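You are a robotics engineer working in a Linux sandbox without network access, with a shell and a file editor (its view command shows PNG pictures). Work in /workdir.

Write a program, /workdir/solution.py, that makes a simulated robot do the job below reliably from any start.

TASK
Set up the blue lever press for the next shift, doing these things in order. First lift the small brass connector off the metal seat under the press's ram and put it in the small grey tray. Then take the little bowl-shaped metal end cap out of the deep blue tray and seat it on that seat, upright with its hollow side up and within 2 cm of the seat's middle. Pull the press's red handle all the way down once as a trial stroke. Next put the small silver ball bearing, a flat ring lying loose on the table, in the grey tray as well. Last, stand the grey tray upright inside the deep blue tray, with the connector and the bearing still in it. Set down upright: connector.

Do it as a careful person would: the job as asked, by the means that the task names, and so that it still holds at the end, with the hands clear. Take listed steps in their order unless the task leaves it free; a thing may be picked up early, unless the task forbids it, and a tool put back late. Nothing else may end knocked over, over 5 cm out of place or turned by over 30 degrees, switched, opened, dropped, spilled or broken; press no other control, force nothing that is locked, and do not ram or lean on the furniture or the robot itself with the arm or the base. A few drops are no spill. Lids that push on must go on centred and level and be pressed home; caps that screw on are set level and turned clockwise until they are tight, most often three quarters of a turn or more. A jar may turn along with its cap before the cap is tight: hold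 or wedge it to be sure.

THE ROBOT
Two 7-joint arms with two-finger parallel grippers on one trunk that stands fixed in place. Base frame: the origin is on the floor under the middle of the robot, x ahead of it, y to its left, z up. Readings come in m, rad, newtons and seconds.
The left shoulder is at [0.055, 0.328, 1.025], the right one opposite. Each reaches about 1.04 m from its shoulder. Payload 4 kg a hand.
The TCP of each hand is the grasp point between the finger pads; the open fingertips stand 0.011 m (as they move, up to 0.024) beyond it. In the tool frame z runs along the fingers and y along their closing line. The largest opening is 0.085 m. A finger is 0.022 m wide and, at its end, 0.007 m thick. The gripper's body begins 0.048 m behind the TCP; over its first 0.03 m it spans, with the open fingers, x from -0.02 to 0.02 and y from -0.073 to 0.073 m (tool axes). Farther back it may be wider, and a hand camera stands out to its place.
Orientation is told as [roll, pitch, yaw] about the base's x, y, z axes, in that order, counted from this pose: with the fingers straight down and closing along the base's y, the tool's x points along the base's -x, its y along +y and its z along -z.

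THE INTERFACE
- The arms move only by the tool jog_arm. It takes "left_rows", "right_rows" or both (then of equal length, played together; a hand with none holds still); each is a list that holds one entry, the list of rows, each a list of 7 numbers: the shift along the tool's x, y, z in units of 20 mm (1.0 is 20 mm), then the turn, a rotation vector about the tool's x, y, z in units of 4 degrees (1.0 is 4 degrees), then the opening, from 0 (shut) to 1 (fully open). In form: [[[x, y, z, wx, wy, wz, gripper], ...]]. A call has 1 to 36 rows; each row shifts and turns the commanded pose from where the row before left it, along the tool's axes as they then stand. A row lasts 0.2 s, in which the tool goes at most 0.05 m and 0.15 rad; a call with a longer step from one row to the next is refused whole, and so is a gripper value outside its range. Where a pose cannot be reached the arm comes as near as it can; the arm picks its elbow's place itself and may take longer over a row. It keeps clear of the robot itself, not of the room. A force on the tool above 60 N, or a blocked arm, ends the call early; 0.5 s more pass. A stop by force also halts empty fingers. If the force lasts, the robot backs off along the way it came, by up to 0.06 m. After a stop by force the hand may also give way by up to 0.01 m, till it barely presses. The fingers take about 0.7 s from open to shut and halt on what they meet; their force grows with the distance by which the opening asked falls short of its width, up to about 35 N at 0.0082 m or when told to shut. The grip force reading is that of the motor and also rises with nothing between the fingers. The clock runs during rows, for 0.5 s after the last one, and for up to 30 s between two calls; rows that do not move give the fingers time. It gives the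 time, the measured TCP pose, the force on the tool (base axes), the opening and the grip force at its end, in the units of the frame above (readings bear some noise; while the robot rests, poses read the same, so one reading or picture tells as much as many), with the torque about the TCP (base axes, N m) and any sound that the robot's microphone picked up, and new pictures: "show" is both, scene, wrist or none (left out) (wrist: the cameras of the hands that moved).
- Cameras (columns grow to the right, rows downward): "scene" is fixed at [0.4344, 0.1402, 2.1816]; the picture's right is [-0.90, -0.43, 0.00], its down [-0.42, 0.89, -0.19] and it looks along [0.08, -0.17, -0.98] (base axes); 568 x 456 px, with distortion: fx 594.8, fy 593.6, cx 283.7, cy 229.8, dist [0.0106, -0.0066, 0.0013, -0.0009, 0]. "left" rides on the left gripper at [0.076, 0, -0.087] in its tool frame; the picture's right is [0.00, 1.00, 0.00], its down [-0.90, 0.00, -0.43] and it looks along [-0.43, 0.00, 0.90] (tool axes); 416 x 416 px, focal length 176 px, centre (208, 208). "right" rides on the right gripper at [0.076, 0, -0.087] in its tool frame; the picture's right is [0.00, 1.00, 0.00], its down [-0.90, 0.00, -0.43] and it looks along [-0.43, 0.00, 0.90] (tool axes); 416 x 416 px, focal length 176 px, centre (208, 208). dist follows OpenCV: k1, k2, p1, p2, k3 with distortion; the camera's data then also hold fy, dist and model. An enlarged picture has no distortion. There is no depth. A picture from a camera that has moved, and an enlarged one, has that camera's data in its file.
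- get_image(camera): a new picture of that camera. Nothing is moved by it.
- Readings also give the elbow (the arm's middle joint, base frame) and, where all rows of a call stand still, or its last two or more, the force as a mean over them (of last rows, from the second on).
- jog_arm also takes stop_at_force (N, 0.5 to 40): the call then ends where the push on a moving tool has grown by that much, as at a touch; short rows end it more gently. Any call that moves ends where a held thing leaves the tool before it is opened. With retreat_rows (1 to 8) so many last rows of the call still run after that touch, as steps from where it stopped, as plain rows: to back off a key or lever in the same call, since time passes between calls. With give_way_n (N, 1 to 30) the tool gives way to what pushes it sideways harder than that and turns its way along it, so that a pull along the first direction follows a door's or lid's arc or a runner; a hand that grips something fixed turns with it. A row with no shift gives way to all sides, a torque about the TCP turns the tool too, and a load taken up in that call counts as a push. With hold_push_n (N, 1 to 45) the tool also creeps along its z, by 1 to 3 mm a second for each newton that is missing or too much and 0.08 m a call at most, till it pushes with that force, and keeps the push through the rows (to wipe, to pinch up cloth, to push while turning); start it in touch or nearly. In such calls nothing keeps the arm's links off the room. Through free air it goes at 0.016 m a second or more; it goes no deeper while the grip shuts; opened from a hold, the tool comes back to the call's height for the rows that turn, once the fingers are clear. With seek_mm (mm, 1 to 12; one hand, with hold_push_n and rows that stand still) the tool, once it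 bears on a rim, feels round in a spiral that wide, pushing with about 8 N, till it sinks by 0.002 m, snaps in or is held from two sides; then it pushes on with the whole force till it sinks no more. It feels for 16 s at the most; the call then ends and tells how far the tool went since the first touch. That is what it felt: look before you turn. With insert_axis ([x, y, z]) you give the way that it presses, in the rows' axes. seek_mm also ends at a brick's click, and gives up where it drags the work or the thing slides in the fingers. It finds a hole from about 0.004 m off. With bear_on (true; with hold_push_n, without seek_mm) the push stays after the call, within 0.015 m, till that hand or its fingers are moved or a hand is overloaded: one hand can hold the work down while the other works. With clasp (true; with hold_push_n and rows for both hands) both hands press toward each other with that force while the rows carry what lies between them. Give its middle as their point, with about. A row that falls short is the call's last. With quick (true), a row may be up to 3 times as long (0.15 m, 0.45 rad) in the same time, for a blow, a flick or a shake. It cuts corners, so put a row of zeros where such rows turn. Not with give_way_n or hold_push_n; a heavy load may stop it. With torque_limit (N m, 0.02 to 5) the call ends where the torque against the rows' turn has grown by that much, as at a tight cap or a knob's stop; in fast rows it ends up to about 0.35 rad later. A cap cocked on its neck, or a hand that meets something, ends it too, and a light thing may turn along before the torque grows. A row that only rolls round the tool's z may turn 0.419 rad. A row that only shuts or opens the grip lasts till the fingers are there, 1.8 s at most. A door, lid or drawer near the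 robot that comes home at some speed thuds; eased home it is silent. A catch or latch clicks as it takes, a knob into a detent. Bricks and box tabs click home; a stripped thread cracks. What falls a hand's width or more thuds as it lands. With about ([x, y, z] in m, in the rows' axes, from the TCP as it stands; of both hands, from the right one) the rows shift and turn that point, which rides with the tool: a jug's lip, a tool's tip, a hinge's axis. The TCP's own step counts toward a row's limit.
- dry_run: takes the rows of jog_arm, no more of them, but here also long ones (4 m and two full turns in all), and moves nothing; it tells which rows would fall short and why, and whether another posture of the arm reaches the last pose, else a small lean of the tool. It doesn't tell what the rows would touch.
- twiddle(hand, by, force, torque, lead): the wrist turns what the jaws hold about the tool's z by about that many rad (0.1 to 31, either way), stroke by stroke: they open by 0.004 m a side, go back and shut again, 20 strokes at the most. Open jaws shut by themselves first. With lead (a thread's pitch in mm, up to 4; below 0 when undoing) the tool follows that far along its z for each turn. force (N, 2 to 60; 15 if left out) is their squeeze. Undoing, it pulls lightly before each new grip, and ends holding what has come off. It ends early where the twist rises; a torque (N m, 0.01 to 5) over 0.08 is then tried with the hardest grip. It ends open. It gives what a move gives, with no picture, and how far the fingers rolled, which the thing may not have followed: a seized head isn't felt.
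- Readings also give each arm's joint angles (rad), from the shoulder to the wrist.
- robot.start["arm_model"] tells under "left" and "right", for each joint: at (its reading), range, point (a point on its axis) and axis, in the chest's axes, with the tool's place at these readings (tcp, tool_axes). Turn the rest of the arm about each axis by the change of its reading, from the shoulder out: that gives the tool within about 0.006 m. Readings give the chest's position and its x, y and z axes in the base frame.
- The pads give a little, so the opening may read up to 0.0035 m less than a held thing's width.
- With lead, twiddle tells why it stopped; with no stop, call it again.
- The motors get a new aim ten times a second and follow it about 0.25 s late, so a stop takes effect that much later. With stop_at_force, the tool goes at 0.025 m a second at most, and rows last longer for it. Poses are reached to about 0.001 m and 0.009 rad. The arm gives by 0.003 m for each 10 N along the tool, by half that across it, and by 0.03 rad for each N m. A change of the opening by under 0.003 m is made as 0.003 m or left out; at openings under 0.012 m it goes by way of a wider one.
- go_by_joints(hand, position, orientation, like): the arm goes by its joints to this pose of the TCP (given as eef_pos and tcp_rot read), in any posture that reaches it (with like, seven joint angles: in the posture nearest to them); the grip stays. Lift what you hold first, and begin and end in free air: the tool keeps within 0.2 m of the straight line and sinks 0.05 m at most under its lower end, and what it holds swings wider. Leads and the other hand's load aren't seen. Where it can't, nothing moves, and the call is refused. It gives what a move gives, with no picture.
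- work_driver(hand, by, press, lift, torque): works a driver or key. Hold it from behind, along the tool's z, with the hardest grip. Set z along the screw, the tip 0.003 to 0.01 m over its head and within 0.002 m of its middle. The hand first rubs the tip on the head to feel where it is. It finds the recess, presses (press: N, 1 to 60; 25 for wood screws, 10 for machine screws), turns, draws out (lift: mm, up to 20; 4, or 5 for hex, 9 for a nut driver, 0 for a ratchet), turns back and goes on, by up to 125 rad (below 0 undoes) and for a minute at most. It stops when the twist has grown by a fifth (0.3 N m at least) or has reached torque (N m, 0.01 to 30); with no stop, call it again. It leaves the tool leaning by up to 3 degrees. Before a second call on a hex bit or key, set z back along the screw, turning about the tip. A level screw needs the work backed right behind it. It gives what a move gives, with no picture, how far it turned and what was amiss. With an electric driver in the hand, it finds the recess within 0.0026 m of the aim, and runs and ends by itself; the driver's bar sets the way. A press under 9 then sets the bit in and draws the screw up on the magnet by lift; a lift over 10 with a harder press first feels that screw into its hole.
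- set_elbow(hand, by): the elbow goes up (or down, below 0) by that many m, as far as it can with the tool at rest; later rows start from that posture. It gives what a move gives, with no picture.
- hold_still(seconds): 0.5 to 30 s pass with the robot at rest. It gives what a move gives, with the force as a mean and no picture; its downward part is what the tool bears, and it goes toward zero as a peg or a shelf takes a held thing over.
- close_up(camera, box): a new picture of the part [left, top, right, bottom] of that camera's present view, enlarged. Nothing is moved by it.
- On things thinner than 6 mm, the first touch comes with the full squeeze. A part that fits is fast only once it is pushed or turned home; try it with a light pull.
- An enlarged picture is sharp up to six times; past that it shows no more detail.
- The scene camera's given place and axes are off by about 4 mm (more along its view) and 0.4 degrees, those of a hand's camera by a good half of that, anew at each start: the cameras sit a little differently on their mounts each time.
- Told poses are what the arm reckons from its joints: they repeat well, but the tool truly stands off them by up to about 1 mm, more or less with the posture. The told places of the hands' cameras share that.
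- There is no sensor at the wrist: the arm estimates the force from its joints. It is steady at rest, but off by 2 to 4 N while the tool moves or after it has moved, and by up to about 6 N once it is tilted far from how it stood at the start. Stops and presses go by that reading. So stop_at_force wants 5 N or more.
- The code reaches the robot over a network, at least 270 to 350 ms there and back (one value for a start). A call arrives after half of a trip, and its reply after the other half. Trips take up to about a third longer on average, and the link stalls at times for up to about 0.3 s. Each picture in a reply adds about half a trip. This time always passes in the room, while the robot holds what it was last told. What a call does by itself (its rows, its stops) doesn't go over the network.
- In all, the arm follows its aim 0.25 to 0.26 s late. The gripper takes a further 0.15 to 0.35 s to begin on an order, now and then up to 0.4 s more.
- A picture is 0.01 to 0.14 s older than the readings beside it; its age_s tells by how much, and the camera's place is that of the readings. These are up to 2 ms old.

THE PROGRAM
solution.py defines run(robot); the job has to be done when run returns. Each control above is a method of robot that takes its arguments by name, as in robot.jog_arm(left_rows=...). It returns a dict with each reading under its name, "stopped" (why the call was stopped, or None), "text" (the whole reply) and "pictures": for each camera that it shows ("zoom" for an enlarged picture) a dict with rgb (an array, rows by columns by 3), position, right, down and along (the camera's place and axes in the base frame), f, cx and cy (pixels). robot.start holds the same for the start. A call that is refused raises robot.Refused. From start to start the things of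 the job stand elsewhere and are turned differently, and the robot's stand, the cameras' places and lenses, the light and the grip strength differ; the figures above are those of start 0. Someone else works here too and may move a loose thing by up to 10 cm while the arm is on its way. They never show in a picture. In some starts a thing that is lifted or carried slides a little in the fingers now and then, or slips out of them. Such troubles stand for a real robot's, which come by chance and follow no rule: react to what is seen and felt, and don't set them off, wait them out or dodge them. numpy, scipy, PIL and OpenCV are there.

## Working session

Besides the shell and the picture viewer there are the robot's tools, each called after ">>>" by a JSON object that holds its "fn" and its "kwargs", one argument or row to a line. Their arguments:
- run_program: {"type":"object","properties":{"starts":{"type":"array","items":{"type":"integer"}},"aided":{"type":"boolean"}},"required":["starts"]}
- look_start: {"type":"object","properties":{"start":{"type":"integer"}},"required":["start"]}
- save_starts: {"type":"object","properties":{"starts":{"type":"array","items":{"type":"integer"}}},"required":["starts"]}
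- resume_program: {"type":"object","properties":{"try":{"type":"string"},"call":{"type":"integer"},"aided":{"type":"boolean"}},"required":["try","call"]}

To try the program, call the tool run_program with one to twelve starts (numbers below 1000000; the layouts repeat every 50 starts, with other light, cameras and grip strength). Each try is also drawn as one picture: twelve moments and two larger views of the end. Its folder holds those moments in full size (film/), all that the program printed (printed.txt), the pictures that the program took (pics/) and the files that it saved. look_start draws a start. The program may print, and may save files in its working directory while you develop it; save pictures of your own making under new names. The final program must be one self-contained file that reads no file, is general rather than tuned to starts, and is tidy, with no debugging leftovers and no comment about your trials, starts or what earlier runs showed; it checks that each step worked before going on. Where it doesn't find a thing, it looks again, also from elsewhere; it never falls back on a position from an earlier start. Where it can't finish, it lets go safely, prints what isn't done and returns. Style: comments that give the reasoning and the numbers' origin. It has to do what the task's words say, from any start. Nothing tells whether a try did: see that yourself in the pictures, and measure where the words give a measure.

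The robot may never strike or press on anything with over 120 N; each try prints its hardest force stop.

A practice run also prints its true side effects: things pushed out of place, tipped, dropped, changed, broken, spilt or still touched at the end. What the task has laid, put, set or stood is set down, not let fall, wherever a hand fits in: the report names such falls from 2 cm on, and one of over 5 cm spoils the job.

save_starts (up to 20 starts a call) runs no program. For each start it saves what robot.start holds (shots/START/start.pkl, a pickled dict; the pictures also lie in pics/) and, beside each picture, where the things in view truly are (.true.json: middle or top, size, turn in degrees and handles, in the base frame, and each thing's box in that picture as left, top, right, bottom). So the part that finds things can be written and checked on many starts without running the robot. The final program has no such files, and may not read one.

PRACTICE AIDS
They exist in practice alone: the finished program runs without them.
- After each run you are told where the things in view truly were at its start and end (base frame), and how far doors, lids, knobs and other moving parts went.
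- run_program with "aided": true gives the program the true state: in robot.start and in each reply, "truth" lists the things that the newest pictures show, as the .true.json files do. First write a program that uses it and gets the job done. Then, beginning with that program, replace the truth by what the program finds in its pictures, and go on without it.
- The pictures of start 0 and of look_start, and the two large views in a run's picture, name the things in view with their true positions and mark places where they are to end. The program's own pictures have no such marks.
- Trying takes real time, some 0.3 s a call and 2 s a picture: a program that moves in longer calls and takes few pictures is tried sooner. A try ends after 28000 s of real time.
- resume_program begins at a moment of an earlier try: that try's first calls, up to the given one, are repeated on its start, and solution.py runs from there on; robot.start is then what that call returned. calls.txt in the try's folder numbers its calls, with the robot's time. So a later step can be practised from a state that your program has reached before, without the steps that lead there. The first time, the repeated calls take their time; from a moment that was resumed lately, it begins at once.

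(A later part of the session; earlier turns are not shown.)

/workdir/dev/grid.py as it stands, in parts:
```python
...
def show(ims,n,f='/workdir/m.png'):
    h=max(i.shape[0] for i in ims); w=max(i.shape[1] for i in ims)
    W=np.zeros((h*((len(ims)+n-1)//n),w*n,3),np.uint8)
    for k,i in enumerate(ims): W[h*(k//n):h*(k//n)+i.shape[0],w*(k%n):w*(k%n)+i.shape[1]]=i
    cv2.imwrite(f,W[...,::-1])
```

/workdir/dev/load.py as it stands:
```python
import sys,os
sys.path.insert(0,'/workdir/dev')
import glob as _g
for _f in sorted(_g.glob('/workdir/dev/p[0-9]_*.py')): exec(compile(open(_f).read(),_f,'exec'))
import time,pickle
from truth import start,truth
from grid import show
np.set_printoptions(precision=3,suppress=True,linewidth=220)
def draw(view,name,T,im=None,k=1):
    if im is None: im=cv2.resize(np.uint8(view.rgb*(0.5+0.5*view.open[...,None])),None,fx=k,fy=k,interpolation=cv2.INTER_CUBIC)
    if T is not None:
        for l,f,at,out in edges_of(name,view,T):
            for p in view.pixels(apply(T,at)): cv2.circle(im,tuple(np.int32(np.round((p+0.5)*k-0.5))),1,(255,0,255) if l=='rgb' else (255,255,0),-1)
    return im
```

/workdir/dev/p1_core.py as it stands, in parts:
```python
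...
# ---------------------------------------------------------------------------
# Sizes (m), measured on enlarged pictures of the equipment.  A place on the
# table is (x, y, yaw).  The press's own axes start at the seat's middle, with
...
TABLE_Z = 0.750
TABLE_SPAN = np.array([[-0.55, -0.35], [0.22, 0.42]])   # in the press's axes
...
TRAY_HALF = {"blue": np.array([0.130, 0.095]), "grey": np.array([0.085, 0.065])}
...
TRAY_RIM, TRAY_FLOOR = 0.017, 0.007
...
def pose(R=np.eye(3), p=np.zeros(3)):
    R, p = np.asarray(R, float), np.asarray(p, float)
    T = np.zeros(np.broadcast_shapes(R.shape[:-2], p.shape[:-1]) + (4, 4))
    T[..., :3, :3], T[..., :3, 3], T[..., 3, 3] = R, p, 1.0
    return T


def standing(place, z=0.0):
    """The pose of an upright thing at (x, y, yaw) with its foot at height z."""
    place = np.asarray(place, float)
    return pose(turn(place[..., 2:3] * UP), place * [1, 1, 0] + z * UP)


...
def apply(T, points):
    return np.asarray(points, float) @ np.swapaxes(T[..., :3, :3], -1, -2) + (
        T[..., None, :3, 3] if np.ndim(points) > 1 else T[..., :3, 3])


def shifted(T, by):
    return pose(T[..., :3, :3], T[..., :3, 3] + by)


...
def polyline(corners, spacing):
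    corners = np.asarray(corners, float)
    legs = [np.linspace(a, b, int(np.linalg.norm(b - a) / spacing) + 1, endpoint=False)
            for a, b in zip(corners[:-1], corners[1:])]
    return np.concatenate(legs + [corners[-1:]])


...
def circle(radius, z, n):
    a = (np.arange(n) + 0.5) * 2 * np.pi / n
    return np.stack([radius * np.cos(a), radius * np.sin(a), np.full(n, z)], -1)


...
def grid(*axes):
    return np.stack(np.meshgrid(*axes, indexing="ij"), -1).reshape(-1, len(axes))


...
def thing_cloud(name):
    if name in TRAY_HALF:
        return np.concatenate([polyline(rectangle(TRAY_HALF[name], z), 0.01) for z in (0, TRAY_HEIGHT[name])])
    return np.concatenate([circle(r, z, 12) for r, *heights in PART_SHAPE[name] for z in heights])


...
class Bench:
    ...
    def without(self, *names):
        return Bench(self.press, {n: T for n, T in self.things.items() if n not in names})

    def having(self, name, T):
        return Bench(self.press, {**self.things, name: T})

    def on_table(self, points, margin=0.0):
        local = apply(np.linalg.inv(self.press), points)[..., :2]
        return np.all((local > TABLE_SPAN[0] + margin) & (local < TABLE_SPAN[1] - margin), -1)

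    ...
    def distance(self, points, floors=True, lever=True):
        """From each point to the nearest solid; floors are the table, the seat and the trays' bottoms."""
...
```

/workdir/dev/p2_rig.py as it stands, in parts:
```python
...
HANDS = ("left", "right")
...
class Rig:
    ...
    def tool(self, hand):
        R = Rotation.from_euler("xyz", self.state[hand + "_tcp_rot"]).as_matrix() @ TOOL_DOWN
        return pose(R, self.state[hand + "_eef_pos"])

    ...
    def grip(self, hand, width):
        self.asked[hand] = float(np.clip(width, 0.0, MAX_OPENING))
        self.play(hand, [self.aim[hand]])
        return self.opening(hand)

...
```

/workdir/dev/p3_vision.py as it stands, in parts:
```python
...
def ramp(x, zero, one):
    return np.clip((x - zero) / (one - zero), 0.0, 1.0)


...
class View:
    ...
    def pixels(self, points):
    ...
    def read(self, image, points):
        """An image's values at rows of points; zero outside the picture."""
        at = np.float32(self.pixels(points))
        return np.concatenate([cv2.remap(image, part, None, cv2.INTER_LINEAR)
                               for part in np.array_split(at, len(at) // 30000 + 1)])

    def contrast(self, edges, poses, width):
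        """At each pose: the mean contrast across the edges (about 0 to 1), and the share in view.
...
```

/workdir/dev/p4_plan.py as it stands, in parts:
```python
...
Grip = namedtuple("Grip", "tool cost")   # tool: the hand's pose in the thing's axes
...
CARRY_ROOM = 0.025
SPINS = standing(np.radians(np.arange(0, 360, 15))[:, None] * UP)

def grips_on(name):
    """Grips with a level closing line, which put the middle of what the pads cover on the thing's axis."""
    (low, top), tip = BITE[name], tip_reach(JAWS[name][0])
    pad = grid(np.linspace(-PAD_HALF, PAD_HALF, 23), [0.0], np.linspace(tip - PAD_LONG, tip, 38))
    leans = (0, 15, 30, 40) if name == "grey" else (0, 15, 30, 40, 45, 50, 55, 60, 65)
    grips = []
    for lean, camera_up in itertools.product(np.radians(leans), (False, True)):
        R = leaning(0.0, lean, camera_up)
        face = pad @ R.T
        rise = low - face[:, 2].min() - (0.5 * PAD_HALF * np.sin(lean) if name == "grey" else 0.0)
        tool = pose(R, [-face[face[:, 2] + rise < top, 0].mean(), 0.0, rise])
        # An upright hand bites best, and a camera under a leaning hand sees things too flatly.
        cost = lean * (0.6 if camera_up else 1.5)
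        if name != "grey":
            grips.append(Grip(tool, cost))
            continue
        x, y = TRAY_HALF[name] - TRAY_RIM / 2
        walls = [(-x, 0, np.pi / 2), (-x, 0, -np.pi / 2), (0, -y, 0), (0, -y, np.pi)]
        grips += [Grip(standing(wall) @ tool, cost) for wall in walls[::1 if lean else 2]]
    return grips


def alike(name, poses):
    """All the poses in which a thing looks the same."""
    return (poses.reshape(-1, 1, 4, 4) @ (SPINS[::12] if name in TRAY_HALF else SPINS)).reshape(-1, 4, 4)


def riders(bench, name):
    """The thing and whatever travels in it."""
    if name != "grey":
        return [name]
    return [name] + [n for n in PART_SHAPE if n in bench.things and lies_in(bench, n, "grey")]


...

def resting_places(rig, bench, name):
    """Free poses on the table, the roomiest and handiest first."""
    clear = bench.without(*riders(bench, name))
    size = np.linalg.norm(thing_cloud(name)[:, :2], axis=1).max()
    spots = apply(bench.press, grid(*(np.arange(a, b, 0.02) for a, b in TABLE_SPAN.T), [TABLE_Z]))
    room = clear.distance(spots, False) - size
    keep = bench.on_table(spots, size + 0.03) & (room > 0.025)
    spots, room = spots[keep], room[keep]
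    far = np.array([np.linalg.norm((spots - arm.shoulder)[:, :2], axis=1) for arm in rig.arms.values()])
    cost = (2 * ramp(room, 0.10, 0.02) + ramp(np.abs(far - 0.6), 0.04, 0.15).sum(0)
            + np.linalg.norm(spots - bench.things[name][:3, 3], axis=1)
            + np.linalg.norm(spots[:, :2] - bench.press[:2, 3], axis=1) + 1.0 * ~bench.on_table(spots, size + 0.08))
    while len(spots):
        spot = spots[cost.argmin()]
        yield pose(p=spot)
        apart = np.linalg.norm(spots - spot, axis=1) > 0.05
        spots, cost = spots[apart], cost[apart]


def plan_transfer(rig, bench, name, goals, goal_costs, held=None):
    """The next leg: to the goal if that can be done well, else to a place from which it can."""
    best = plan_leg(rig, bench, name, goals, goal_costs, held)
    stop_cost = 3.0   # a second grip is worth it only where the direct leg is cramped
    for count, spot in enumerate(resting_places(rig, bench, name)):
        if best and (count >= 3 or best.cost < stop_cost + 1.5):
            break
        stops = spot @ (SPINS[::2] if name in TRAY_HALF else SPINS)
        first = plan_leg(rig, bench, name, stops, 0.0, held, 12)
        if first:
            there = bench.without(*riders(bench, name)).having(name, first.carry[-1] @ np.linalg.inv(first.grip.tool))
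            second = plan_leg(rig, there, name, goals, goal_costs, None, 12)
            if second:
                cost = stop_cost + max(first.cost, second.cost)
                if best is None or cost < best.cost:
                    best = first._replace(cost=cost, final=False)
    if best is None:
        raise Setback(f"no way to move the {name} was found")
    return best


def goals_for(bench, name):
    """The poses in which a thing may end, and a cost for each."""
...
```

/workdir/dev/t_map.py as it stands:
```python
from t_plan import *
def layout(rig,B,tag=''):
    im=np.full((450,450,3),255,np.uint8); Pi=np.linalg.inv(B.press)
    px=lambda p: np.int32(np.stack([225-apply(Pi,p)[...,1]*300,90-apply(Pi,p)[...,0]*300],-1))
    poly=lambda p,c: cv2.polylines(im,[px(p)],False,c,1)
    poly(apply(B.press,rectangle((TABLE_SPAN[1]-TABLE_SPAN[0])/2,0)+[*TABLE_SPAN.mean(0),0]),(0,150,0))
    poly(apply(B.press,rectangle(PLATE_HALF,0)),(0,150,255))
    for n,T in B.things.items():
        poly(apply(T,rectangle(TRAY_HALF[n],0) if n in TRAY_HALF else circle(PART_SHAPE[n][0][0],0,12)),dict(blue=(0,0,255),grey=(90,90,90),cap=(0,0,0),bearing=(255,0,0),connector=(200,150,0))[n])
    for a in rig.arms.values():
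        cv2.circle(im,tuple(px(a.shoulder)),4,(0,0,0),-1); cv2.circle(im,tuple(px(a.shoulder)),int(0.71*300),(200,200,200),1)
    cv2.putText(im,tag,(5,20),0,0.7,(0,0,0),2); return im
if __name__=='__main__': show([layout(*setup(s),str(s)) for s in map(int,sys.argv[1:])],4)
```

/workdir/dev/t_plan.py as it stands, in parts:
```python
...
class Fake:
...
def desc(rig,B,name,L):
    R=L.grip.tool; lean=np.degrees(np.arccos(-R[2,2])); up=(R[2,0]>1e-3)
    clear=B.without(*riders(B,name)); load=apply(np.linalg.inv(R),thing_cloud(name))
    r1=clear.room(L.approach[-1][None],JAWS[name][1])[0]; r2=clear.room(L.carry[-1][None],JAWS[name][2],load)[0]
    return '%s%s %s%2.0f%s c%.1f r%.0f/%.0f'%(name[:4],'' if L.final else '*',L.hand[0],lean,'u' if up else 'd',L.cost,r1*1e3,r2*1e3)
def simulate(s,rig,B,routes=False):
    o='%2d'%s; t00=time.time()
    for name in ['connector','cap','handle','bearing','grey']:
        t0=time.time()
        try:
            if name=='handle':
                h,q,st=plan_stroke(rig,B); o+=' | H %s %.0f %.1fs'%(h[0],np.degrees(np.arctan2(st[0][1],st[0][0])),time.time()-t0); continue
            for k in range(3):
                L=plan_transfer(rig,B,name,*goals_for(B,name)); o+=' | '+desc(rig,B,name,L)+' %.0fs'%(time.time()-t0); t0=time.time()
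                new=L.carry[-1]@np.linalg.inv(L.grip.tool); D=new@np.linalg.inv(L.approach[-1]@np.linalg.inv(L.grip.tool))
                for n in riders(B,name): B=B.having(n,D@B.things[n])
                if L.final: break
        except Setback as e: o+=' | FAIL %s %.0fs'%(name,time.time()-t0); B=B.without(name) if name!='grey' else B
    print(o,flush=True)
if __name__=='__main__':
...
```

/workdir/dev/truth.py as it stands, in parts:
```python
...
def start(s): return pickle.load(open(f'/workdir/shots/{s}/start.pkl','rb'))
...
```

View /workdir/m.png

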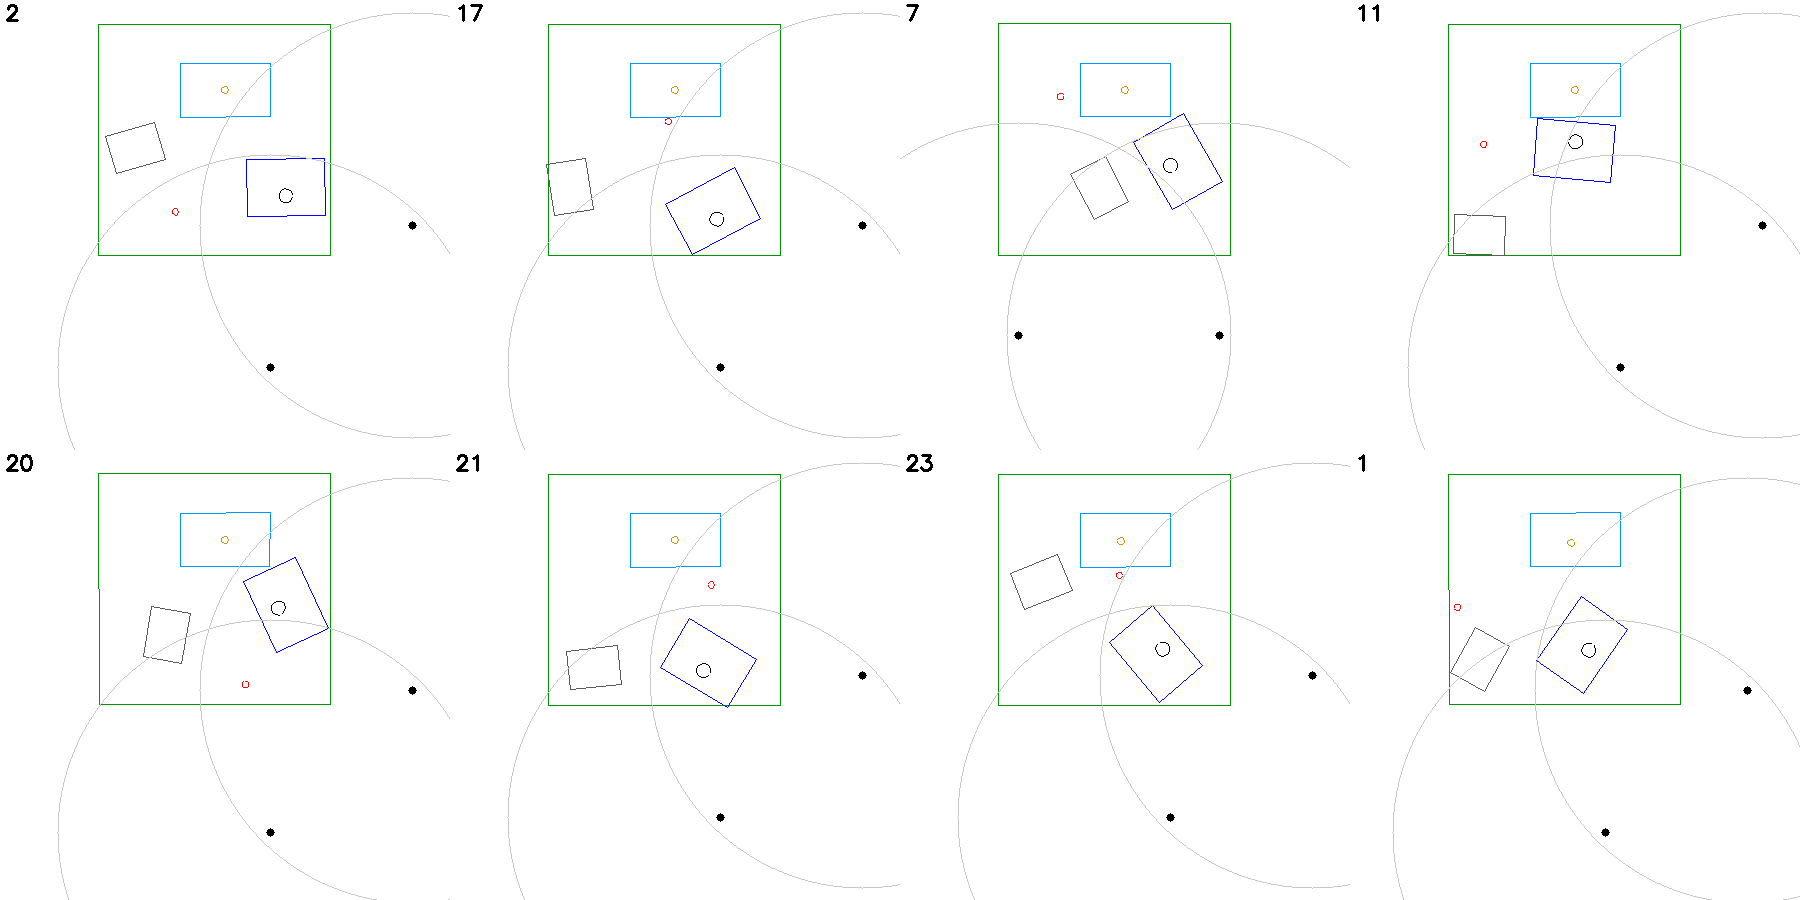

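```bash
cd /workdir/dev && python - <<'EOF'
s=open('p4_plan.py').read()
s=s.replace('''    leans = (0, 15, 30, 40) if name == "grey" else (0, 15, 30, 40, 45, 50, 55, 60, 65)
    grips = []
    for lean, camera_up in itertools.product(np.radians(leans), (False, True)):''','''    grips = []
    for lean, camera_up in itertools.product(np.radians([0, 10, 20, 30, 40, 45, 50, 55, 60, 65]), (False, True)):''')
s=s.replace('''        cost = lean * (0.6 if camera_up else 1.5)
        if name != "grey":
            grips.append(Grip(tool, cost))
            continue
        x, y = TRAY_HALF[name] - TRAY_RIM / 2
        walls = [(-x, 0, np.pi / 2), (-x, 0, -np.pi / 2), (0, -y, 0), (0, -y, np.pi)]
        grips += [Grip(standing(wall) @ tool, cost) for wall in walls[::1 if lean else 2]]
''','''        cost = 0.6 * lean if camera_up else 1.2 * lean + 5 * max(0.0, lean - 0.4)
        if name == "grey":
            x, y = TRAY_HALF[name] - TRAY_RIM / 2
            walls = [(-x, 0, np.pi / 2), (-x, 0, -np.pi / 2), (0, -y, 0), (0, -y, np.pi)]
            grips += [Grip(standing(wall) @ tool, cost) for wall in walls[::1 if lean else 2]]
        else:
            grips.append(Grip(tool, cost))
        if name == "bearing" and lean < 0.6:   # a short bite, for when it lies against something
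            grips.append(Grip(shifted(tool, [-0.006, 0, 0]), cost + 1.5))
''')
s=s.replace("np.arange(0, 360, 15)","np.arange(0, 360, 10)").replace("SPINS[::12]","SPINS[::18]")
open('p4_plan.py','w').write(s)
s=open('t_plan.py').read()
s=s.replace("['connector','cap','handle','bearing','grey']","['fetch','connector','cap','handle','bearing','grey']")
s=s.replace("            if name=='handle':","""            if name=='fetch':
                L=plan_transfer(rig,B.without('cap'),'grey',*goals_for(B,'grey'))
                if not L.final: o+=' | '+desc(rig,B,'grey',L); B=B.having('grey',L.carry[-1]@np.linalg.inv(L.grip.tool))
                continue
            if name=='handle':""")
s=s.replace("    print(o,flush=True)","    print(o,flush=True); return B")
open('t_plan.py','w').write(s)
EOF
export OMP_NUM_THREADS=1 OPENBLAS_NUM_THREADS=1; (timeout 550 python t_plan.py $(seq 0 14) > /tmp/a.txt 2>&1 &  timeout 550 python t_plan.py $(seq 15 29) > /tmp/b.txt 2>&1; wait); cat /tmp/a.txt /tmp/b.txt; python t_map.py 9 14 29 25 13 19 27 12
```

```text
 0 | conn l60u c2.7 r16/6 1s | cap* r10u c4.0 r21/31 1s | cap r55u c1.0 r16/16 0s | H r 60 0.2s | bear l10u c0.4 r31/13 3s | grey l10u c3.0 r65/4 0s
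 1 | conn r55u c2.8 r16/7 1s | cap* r10u c4.3 r21/40 1s | cap r60u c1.3 r15/18 0s | H r 75 0.4s | bear* l40u c4.9 r12/24 4s | bear l10u c1.5 r35/7 2s | grey l10u c2.7 r65/4 0s
 2 | grey* l45u c5.7 r48/38 | conn l60u c2.9 r22/6 1s | cap* l10u c4.4 r16/40 1s | cap l60u c1.4 r15/17 0s | H r 75 0.4s | bear l 0d c1.3 r36/11 2s | grey r 0d c2.7 r15/5 0s
 3 | conn l60u c3.1 r16/6 1s | cap* l10u c4.0 r20/40 1s | cap r55u c1.0 r20/16 0s | H r 75 0.4s | bear l10u c1.6 r13/13 2s | grey l 0d c2.3 r67/5 0s
 4 | conn l60u c3.2 r22/6 1s | cap* r10u c4.3 r24/40 1s | cap r55u c1.3 r20/16 0s | H r 75 0.4s | bear l20u c1.6 r27/6 2s | grey l 0d c2.4 r42/5 0s
 5 | conn r60u c2.3 r22/6 1s | cap* r10u c4.0 r21/40 1s | cap r55u c1.0 r20/16 0s | H r 75 0.4s | bear l20u c2.5 r33/6 2s | grey l 0d c2.4 r67/5 0s
 6 | conn r60u c2.2 r14/6 1s | cap* r10u c4.0 r17/40 1s | cap r60u c1.0 r15/19 0s | H r 75 0.2s | bear* l45u c4.0 r19/20 3s | bear l 0d c0.6 r36/11 2s | grey l10u c3.3 r65/4 0s
 7 | conn l60u c2.5 r22/6 1s | cap* r30u c5.3 r14/34 2s | cap r55u c0.9 r16/16 0s | H r 60 0.2s | bear l20d c3.7 r18/6 2s | grey r 0d c2.3 r67/5 0s
 8 | conn l60u c2.8 r22/6 1s | cap* r10u c4.1 r19/40 1s | cap r55u c1.1 r16/16 0s | H r 75 0.4s | bear l10u c1.3 r13/13 2s | grey l 0d c2.6 r67/5 0s
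 9 | FAIL fetch 0s | conn l60u c4.1 r23/6 0s | cap* r10u c4.4 r25/40 1s | cap r55u c1.4 r20/16 0s | H r 75 0.3s | FAIL bearing 34s | grey* l50u c6.0 r45/44 1s | grey l10u c3.0 r49/4 0s
10 | grey* l30u c5.6 r57/57 | conn r60u c3.0 r15/6 1s | cap* r10u c4.0 r20/40 1s | cap r55u c1.0 r15/16 0s | H r 75 0.4s | bear l20u c1.6 r33/6 2s | grey l 0d c2.6 r67/5 0s
11 | conn* r60u c4.7 r9/20 6s | conn l10u c0.3 r45/27 2s | cap* r20u c4.9 r20/37 2s | cap r55u c1.9 r20/7 0s | H r 75 0.4s | bear* l50u c4.2 r18/17 3s | bear l 0d c0.8 r36/10 2s | grey l10u c3.1 r65/4 0s
12 | conn r55u c2.6 r13/7 1s | cap* r10u c4.0 r21/15 1s | cap r55u c1.0 r16/16 0s | H r 75 0.4s | bear l30u c1.8 r29/8 2s | grey l 0d c2.8 r61/5 0s
13 | conn r60u c2.8 r22/4 1s | cap* r10u c5.8 r24/40 2s | cap r50u c2.8 r9/5 1s | H r 75 0.4s | bear r10d c2.5 r10/7 3s | grey r 0d c2.5 r67/5 0s
14 | grey* l45u c5.5 r48/37 | conn l60u c3.0 r15/6 1s | cap* r10u c4.2 r16/16 1s | cap r55u c1.2 r20/16 0s | H r 75 0.4s | bear l 0d c0.8 r17/10 2s | grey l 0d c2.5 r26/5 0s
15 | conn l60u c2.6 r18/6 1s | cap* l10u c4.0 r16/40 1s | cap l55u c1.0 r20/16 0s | H l 60 0.2s | bear l20u c1.6 r33/10 3s | grey l 0d c2.7 r67/5 0s
16 | conn r60u c2.3 r22/6 1s | cap* r10u c4.1 r21/40 1s | cap r55u c1.1 r20/16 0s | H r 75 0.4s | bear l20u c2.0 r33/4 2s | grey l10u c2.7 r65/4 0s
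17 | conn l60u c3.6 r22/4 0s | cap* r20u c4.0 r18/37 1s | cap r55u c1.0 r16/16 0s | H r 75 0.4s | bear* l30u c7.2 r4/15 4s | bear l20u c2.3 r17/5 1s | grey l10u c4.4 r65/4 0s
18 | grey* l30u c6.0 r57/57 | conn l55u c3.1 r13/4 2s | cap* r10u c4.4 r17/40 3s | cap l60u c1.2 r15/20 0s | H l 75 0.1s | bear l 0d c0.7 r36/11 3s | grey l10u c3.0 r65/4 0s
19 | conn l60u c4.2 r22/4 1s | cap* r 0d c4.3 r12/14 1s | cap r55u c1.3 r20/16 0s | H r 75 0.3s | bear l 0d c1.6 r36/10 1s | grey l 0d c2.7 r67/5 0s
20 | grey* l20u c6.0 r62/61 | conn r55u c2.4 r13/7 1s | cap* r10u c4.0 r24/16 1s | cap r60u c1.0 r15/17 0s | H r 75 0.2s | bear l 0d c1.0 r36/10 2s | grey r10u c3.0 r65/4 0s
21 | conn l60u c2.8 r22/6 1s | cap* r20u c4.4 r18/25 1s | cap l60u c1.4 r15/17 0s | H r 75 0.4s | bear l20u c2.3 r33/6 2s | grey l 0d c2.2 r67/5 0s
22 | conn r55u c3.0 r13/4 1s | cap* l10u c3.9 r16/40 1s | cap r55u c0.9 r20/16 0s | H r 75 0.3s | bear l30u c4.5 r11/4 7s | grey l 0d c2.6 r41/5 0s
23 | grey* l50u c5.7 r31/44 | conn l60u c2.7 r22/6 1s | cap* r10u c4.5 r24/40 2s | cap r55u c1.5 r20/16 0s | H r 75 0.4s | bear* l40u c5.0 r11/10 9s | bear l10u c1.5 r15/9 2s | grey l10u c2.7 r65/4 0s
24 | conn l60u c2.7 r22/6 1s | cap* r20u c4.0 r18/37 1s | cap r60u c1.0 r15/17 0s | H r 75 0.4s | bear l10u c1.7 r35/7 2s | grey l10u c3.2 r65/4 0s
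25 | grey* l30u c5.6 r57/57 | conn r55u c2.9 r13/7 1s | cap* r10u c4.1 r15/14 1s | cap r55u c1.1 r20/16 0s | H r 75 0.4s | bear l10d c4.0 r8/9 2s | grey l 0d c2.6 r67/5 0s
26 | conn l60u c3.3 r22/6 1s | cap* r10u c4.1 r25/40 1s | cap r55u c1.1 r20/16 0s | H r 75 0.4s | bear l10u c1.4 r30/7 2s | grey l10u c2.6 r65/4 0s
27 | conn l60u c4.0 r22/4 1s | cap* r10u c4.3 r19/25 3s | cap r55u c1.3 r16/16 0s | H r 75 0.4s | bear l20u c2.6 r33/6 1s | grey l 0d c2.7 r67/5 0s
28 | grey* l30u c5.5 r57/53 | conn r60u c2.3 r22/6 1s | cap* r10u c4.1 r20/40 1s | cap r55u c1.1 r19/16 0s | H r 75 0.4s | bear r20u c1.7 r33/6 2s | grey r 0d c2.5 r47/5 0s
29 | grey* l45u c5.5 r48/42 | conn r50u c2.7 r12/4 1s | cap* r10u c4.6 r24/26 3s | cap r60u c1.6 r15/19 1s | H r 75 0.3s | bear l20u c2.7 r33/6 2s | grey l 0d c2.5 r32/5 0s
```

View /workdir/m.png

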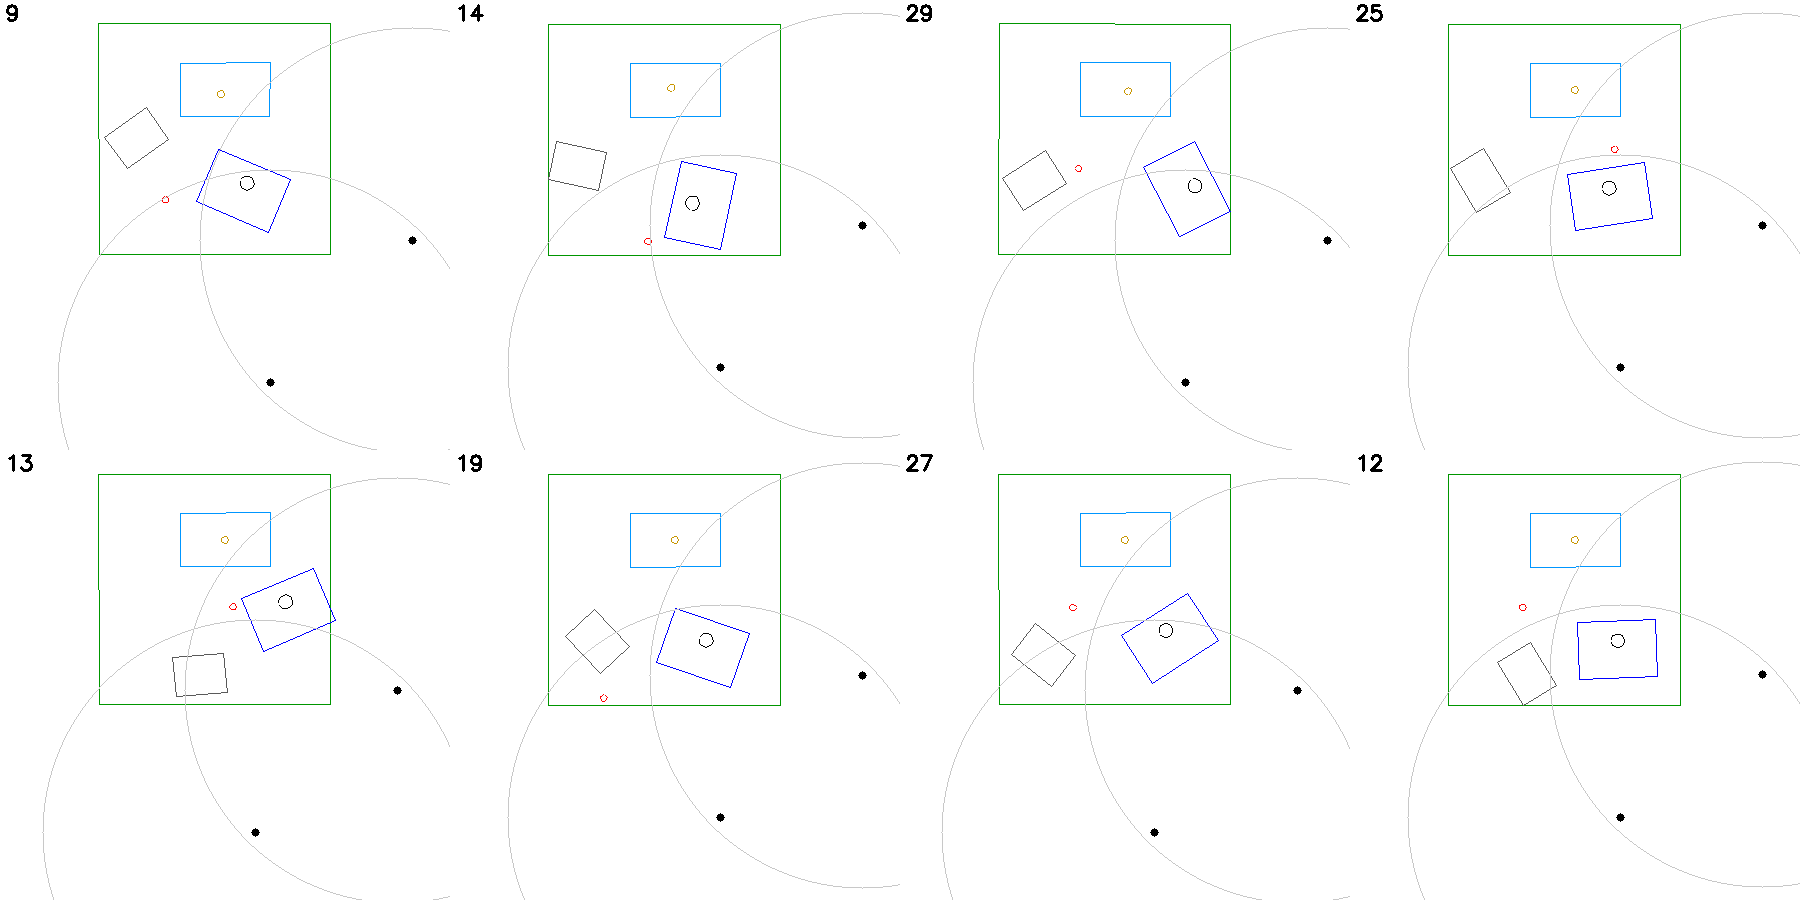

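```bash
cd /workdir/dev && python - <<'EOF'
s=open('p4_plan.py').read()
a=s.index("def resting_places"); b=s.index("def plan_transfer")
s=s[:a]+'''def resting_places(rig, bench, name):
    """Free spots on the table, the roomiest and handiest first; each as the poses that fit there."""
    clear = bench.without(*riders(bench, name))
    outline = thing_cloud(name)
    size = np.linalg.norm(outline[:, :2], axis=1).min()
    local = grid(*(np.arange(a, b, 0.02) for a, b in TABLE_SPAN.T), [TABLE_Z])
    spots = apply(bench.press, local)
    room = clear.distance(spots, False) - size
    far = np.array([np.linalg.norm((spots - arm.shoulder)[:, :2], axis=1) for arm in rig.arms.values()])
    cost = (2 * ramp(room, 0.10, 0.02) + ramp(np.abs(far - 0.6), 0.04, 0.15).sum(0)
            + np.linalg.norm(spots - bench.things[name][:3, 3], axis=1) + ~bench.on_table(spots, size + 0.08)
            + np.where(bench.on_table(spots, size + 0.02) & (room > 0.02), 0.0, np.inf))
    # The cap waits near the press; the tray keeps out of the hand's way to it.
    to_press = np.linalg.norm(local[:, :2], axis=1)
    cost += 3 * ramp(to_press, 0.35, 0.2) if name == "grey" else to_press
    while np.isfinite(cost.min()):
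        spot = spots[cost.argmin()]
        poses = pose(bench.press[:3, :3], spot) @ SPINS
        edge = apply(poses, outline)
        fits = bench.on_table(edge, 0.015).all(1) & (clear.distance(edge, False).min(1) > 0.02)
        cost[np.linalg.norm(spots - spot, axis=1) < (0.05 if fits.any() else 0.01)] = np.inf
        if fits.any():
            yield poses[fits]


'''+s[b:]
s=s.replace('''    for count, spot in enumerate(resting_places(rig, bench, name)):''','''    for count, stops in enumerate(itertools.islice(resting_places(rig, bench, name), 25)):''')
s=s.replace('''        stops = spot @ (SPINS[::2] if name in TRAY_HALF else SPINS)
''','')
open('p4_plan.py','w').write(s)
EOF
export OMP_NUM_THREADS=1 OPENBLAS_NUM_THREADS=1; (timeout 550 python t_plan.py 9 2 14 18 > /tmp/a.txt 2>&1 &  timeout 550 python t_plan.py 23 29 25 11 > /tmp/b.txt 2>&1; wait); cat /tmp/a.txt /tmp/b.txt
cat > t_cal.py <<'EOF'
from t_plan import *
def pad_edges():
    y,z=0.04255,0.011; at=[];out=[]
    for s in (-1,1):
        for line,o in (([[0.011,y,z],[-0.011,y,z]],[0,-1,0]),([[-0.011,y,z],[-0.011,y,z-0.030]],[0,-1,0]),([[0.011,y+0.006,z],[0.011,y,z]],[0.8,0,0.6])):
            p=polyline(line,0.0012)[1:-1]; at.append(p*[1,s,1]); out.append(np.tile(np.array(o)*[1,s,1],(len(p),1)))
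    return np.concatenate(at),np.concatenate(out)
def mount_error(view,tool):
    edges=[("dark",0.4,*pad_edges())]
    best=np.zeros(3); near=np.arange(-4,5)/2
    for width in (0.003,0.0015,0.0008,0.0008):
        steps=best+grid(near,near,near)*width*(1 if width>0.001 else 0.3)
        score,_=view.contrast(edges,tool@pose(p=steps),width); best=steps[score.argmax()]
    return -best,score.max()
ims=[];E=[]
for s in range(30):
    st=start(s); rig=Rig(Fake(st))
    for h in HANDS:
        v=View(st['pictures'][h]); e,sc=mount_error(v,rig.tool(h)); E.append([*e*1e3,sc])
        im=cv2.resize(np.uint8(255*(v.rgb/255)**0.7)[215:305,95:320],None,fx=2,fy=2,interpolation=cv2.INTER_CUBIC)
        for p in v.pixels(apply(rig.tool(h)@pose(p=-e),pad_edges()[0]))[::2]: cv2.circle(im,tuple(np.int32(np.round((p+0.5-[95,215])*2-0.5))),0,(255,255,0),-1)
        cv2.putText(im,'%d %.2f'%(s,sc),(180,20),0,0.5,(255,0,0),1); ims.append(im)
E=np.array(E); print(E.mean(0),E.std(0),E.min(0),E.max(0)); print(np.sort(E[:,3])[:10])
show([ims[i] for i in np.argsort(E[:,3])[list(range(12))+list(range(12,60,4))]],4)
EOF
python t_cal.py
```

```text
 9 | grey* l50u c6.0 r45/44 | conn r60u c3.2 r19/6 1s | cap* r10u c4.4 r21/40 1s | cap r55u c1.4 r20/16 0s | H r 75 0.3s | bear l20u c1.8 r21/5 1s | grey l10u c3.0 r65/4 0s
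 2 | grey* l45u c5.5 r48/21 | conn r55u c2.8 r13/6 1s | cap* r20u c4.3 r15/37 2s | cap r55u c1.3 r20/16 0s | H r 75 0.4s | bear l 0d c0.8 r32/11 2s | grey l 0d c2.5 r29/5 0s
14 | grey* l45u c5.5 r48/30 | conn l60u c3.0 r15/6 1s | cap* r10u c4.1 r20/40 1s | cap r55u c1.1 r20/16 0s | H r 75 0.4s | bear l 0d c0.8 r17/10 2s | grey l 0d c2.5 r25/5 0s
18 | grey* l30u c6.0 r57/57 | conn l55u c3.5 r13/4 2s | cap* r10u c4.5 r17/40 3s | cap l55u c1.0 r20/16 0s | H l 75 0.1s | bear l 0d c0.7 r36/11 3s | grey l10u c3.0 r65/4 0s
23 | grey* l50u c5.7 r31/21 | conn l60u c2.7 r22/6 1s | cap* r10u c4.2 r24/24 1s | cap r55u c1.2 r20/16 0s | H r 75 0.3s | bear r20u c5.3 r12/3 10s | grey l10u c2.7 r65/4 0s
29 | grey* l45u c5.3 r48/24 | conn r50u c2.6 r12/4 1s | cap* l10u c3.9 r24/40 2s | cap r55u c0.9 r20/16 0s | H r 75 0.2s | bear l20u c2.4 r33/6 1s | grey r 0d c2.3 r29/5 0s
25 | grey* l30u c5.6 r57/38 | conn r55u c2.6 r13/7 1s | cap* r10u c4.2 r24/40 2s | cap r55u c1.2 r20/16 0s | H r 75 0.4s | bear l10d c4.2 r8/7 2s | grey l 0d c2.6 r67/5 0s
11 | conn* r60u c4.7 r9/20 6s | conn l10u c0.4 r45/18 1s | cap* r20u c4.9 r20/37 1s | cap r55u c1.9 r20/7 0s | H r 75 0.3s | bear* l50u c4.1 r18/17 3s | bear l 0d c0.8 r36/10 2s | grey l10u c3.1 r65/4 0s
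[-0.402  0.013  2.285  0.582] [1.759 1.648 2.414 0.029] [-3.12  -4.89  -3.24   0.507] [3.63  3.12  7.71  0.643]
[0.507 0.526 0.532 0.535 0.542 0.546 0.549 0.55  0.553 0.558]
```

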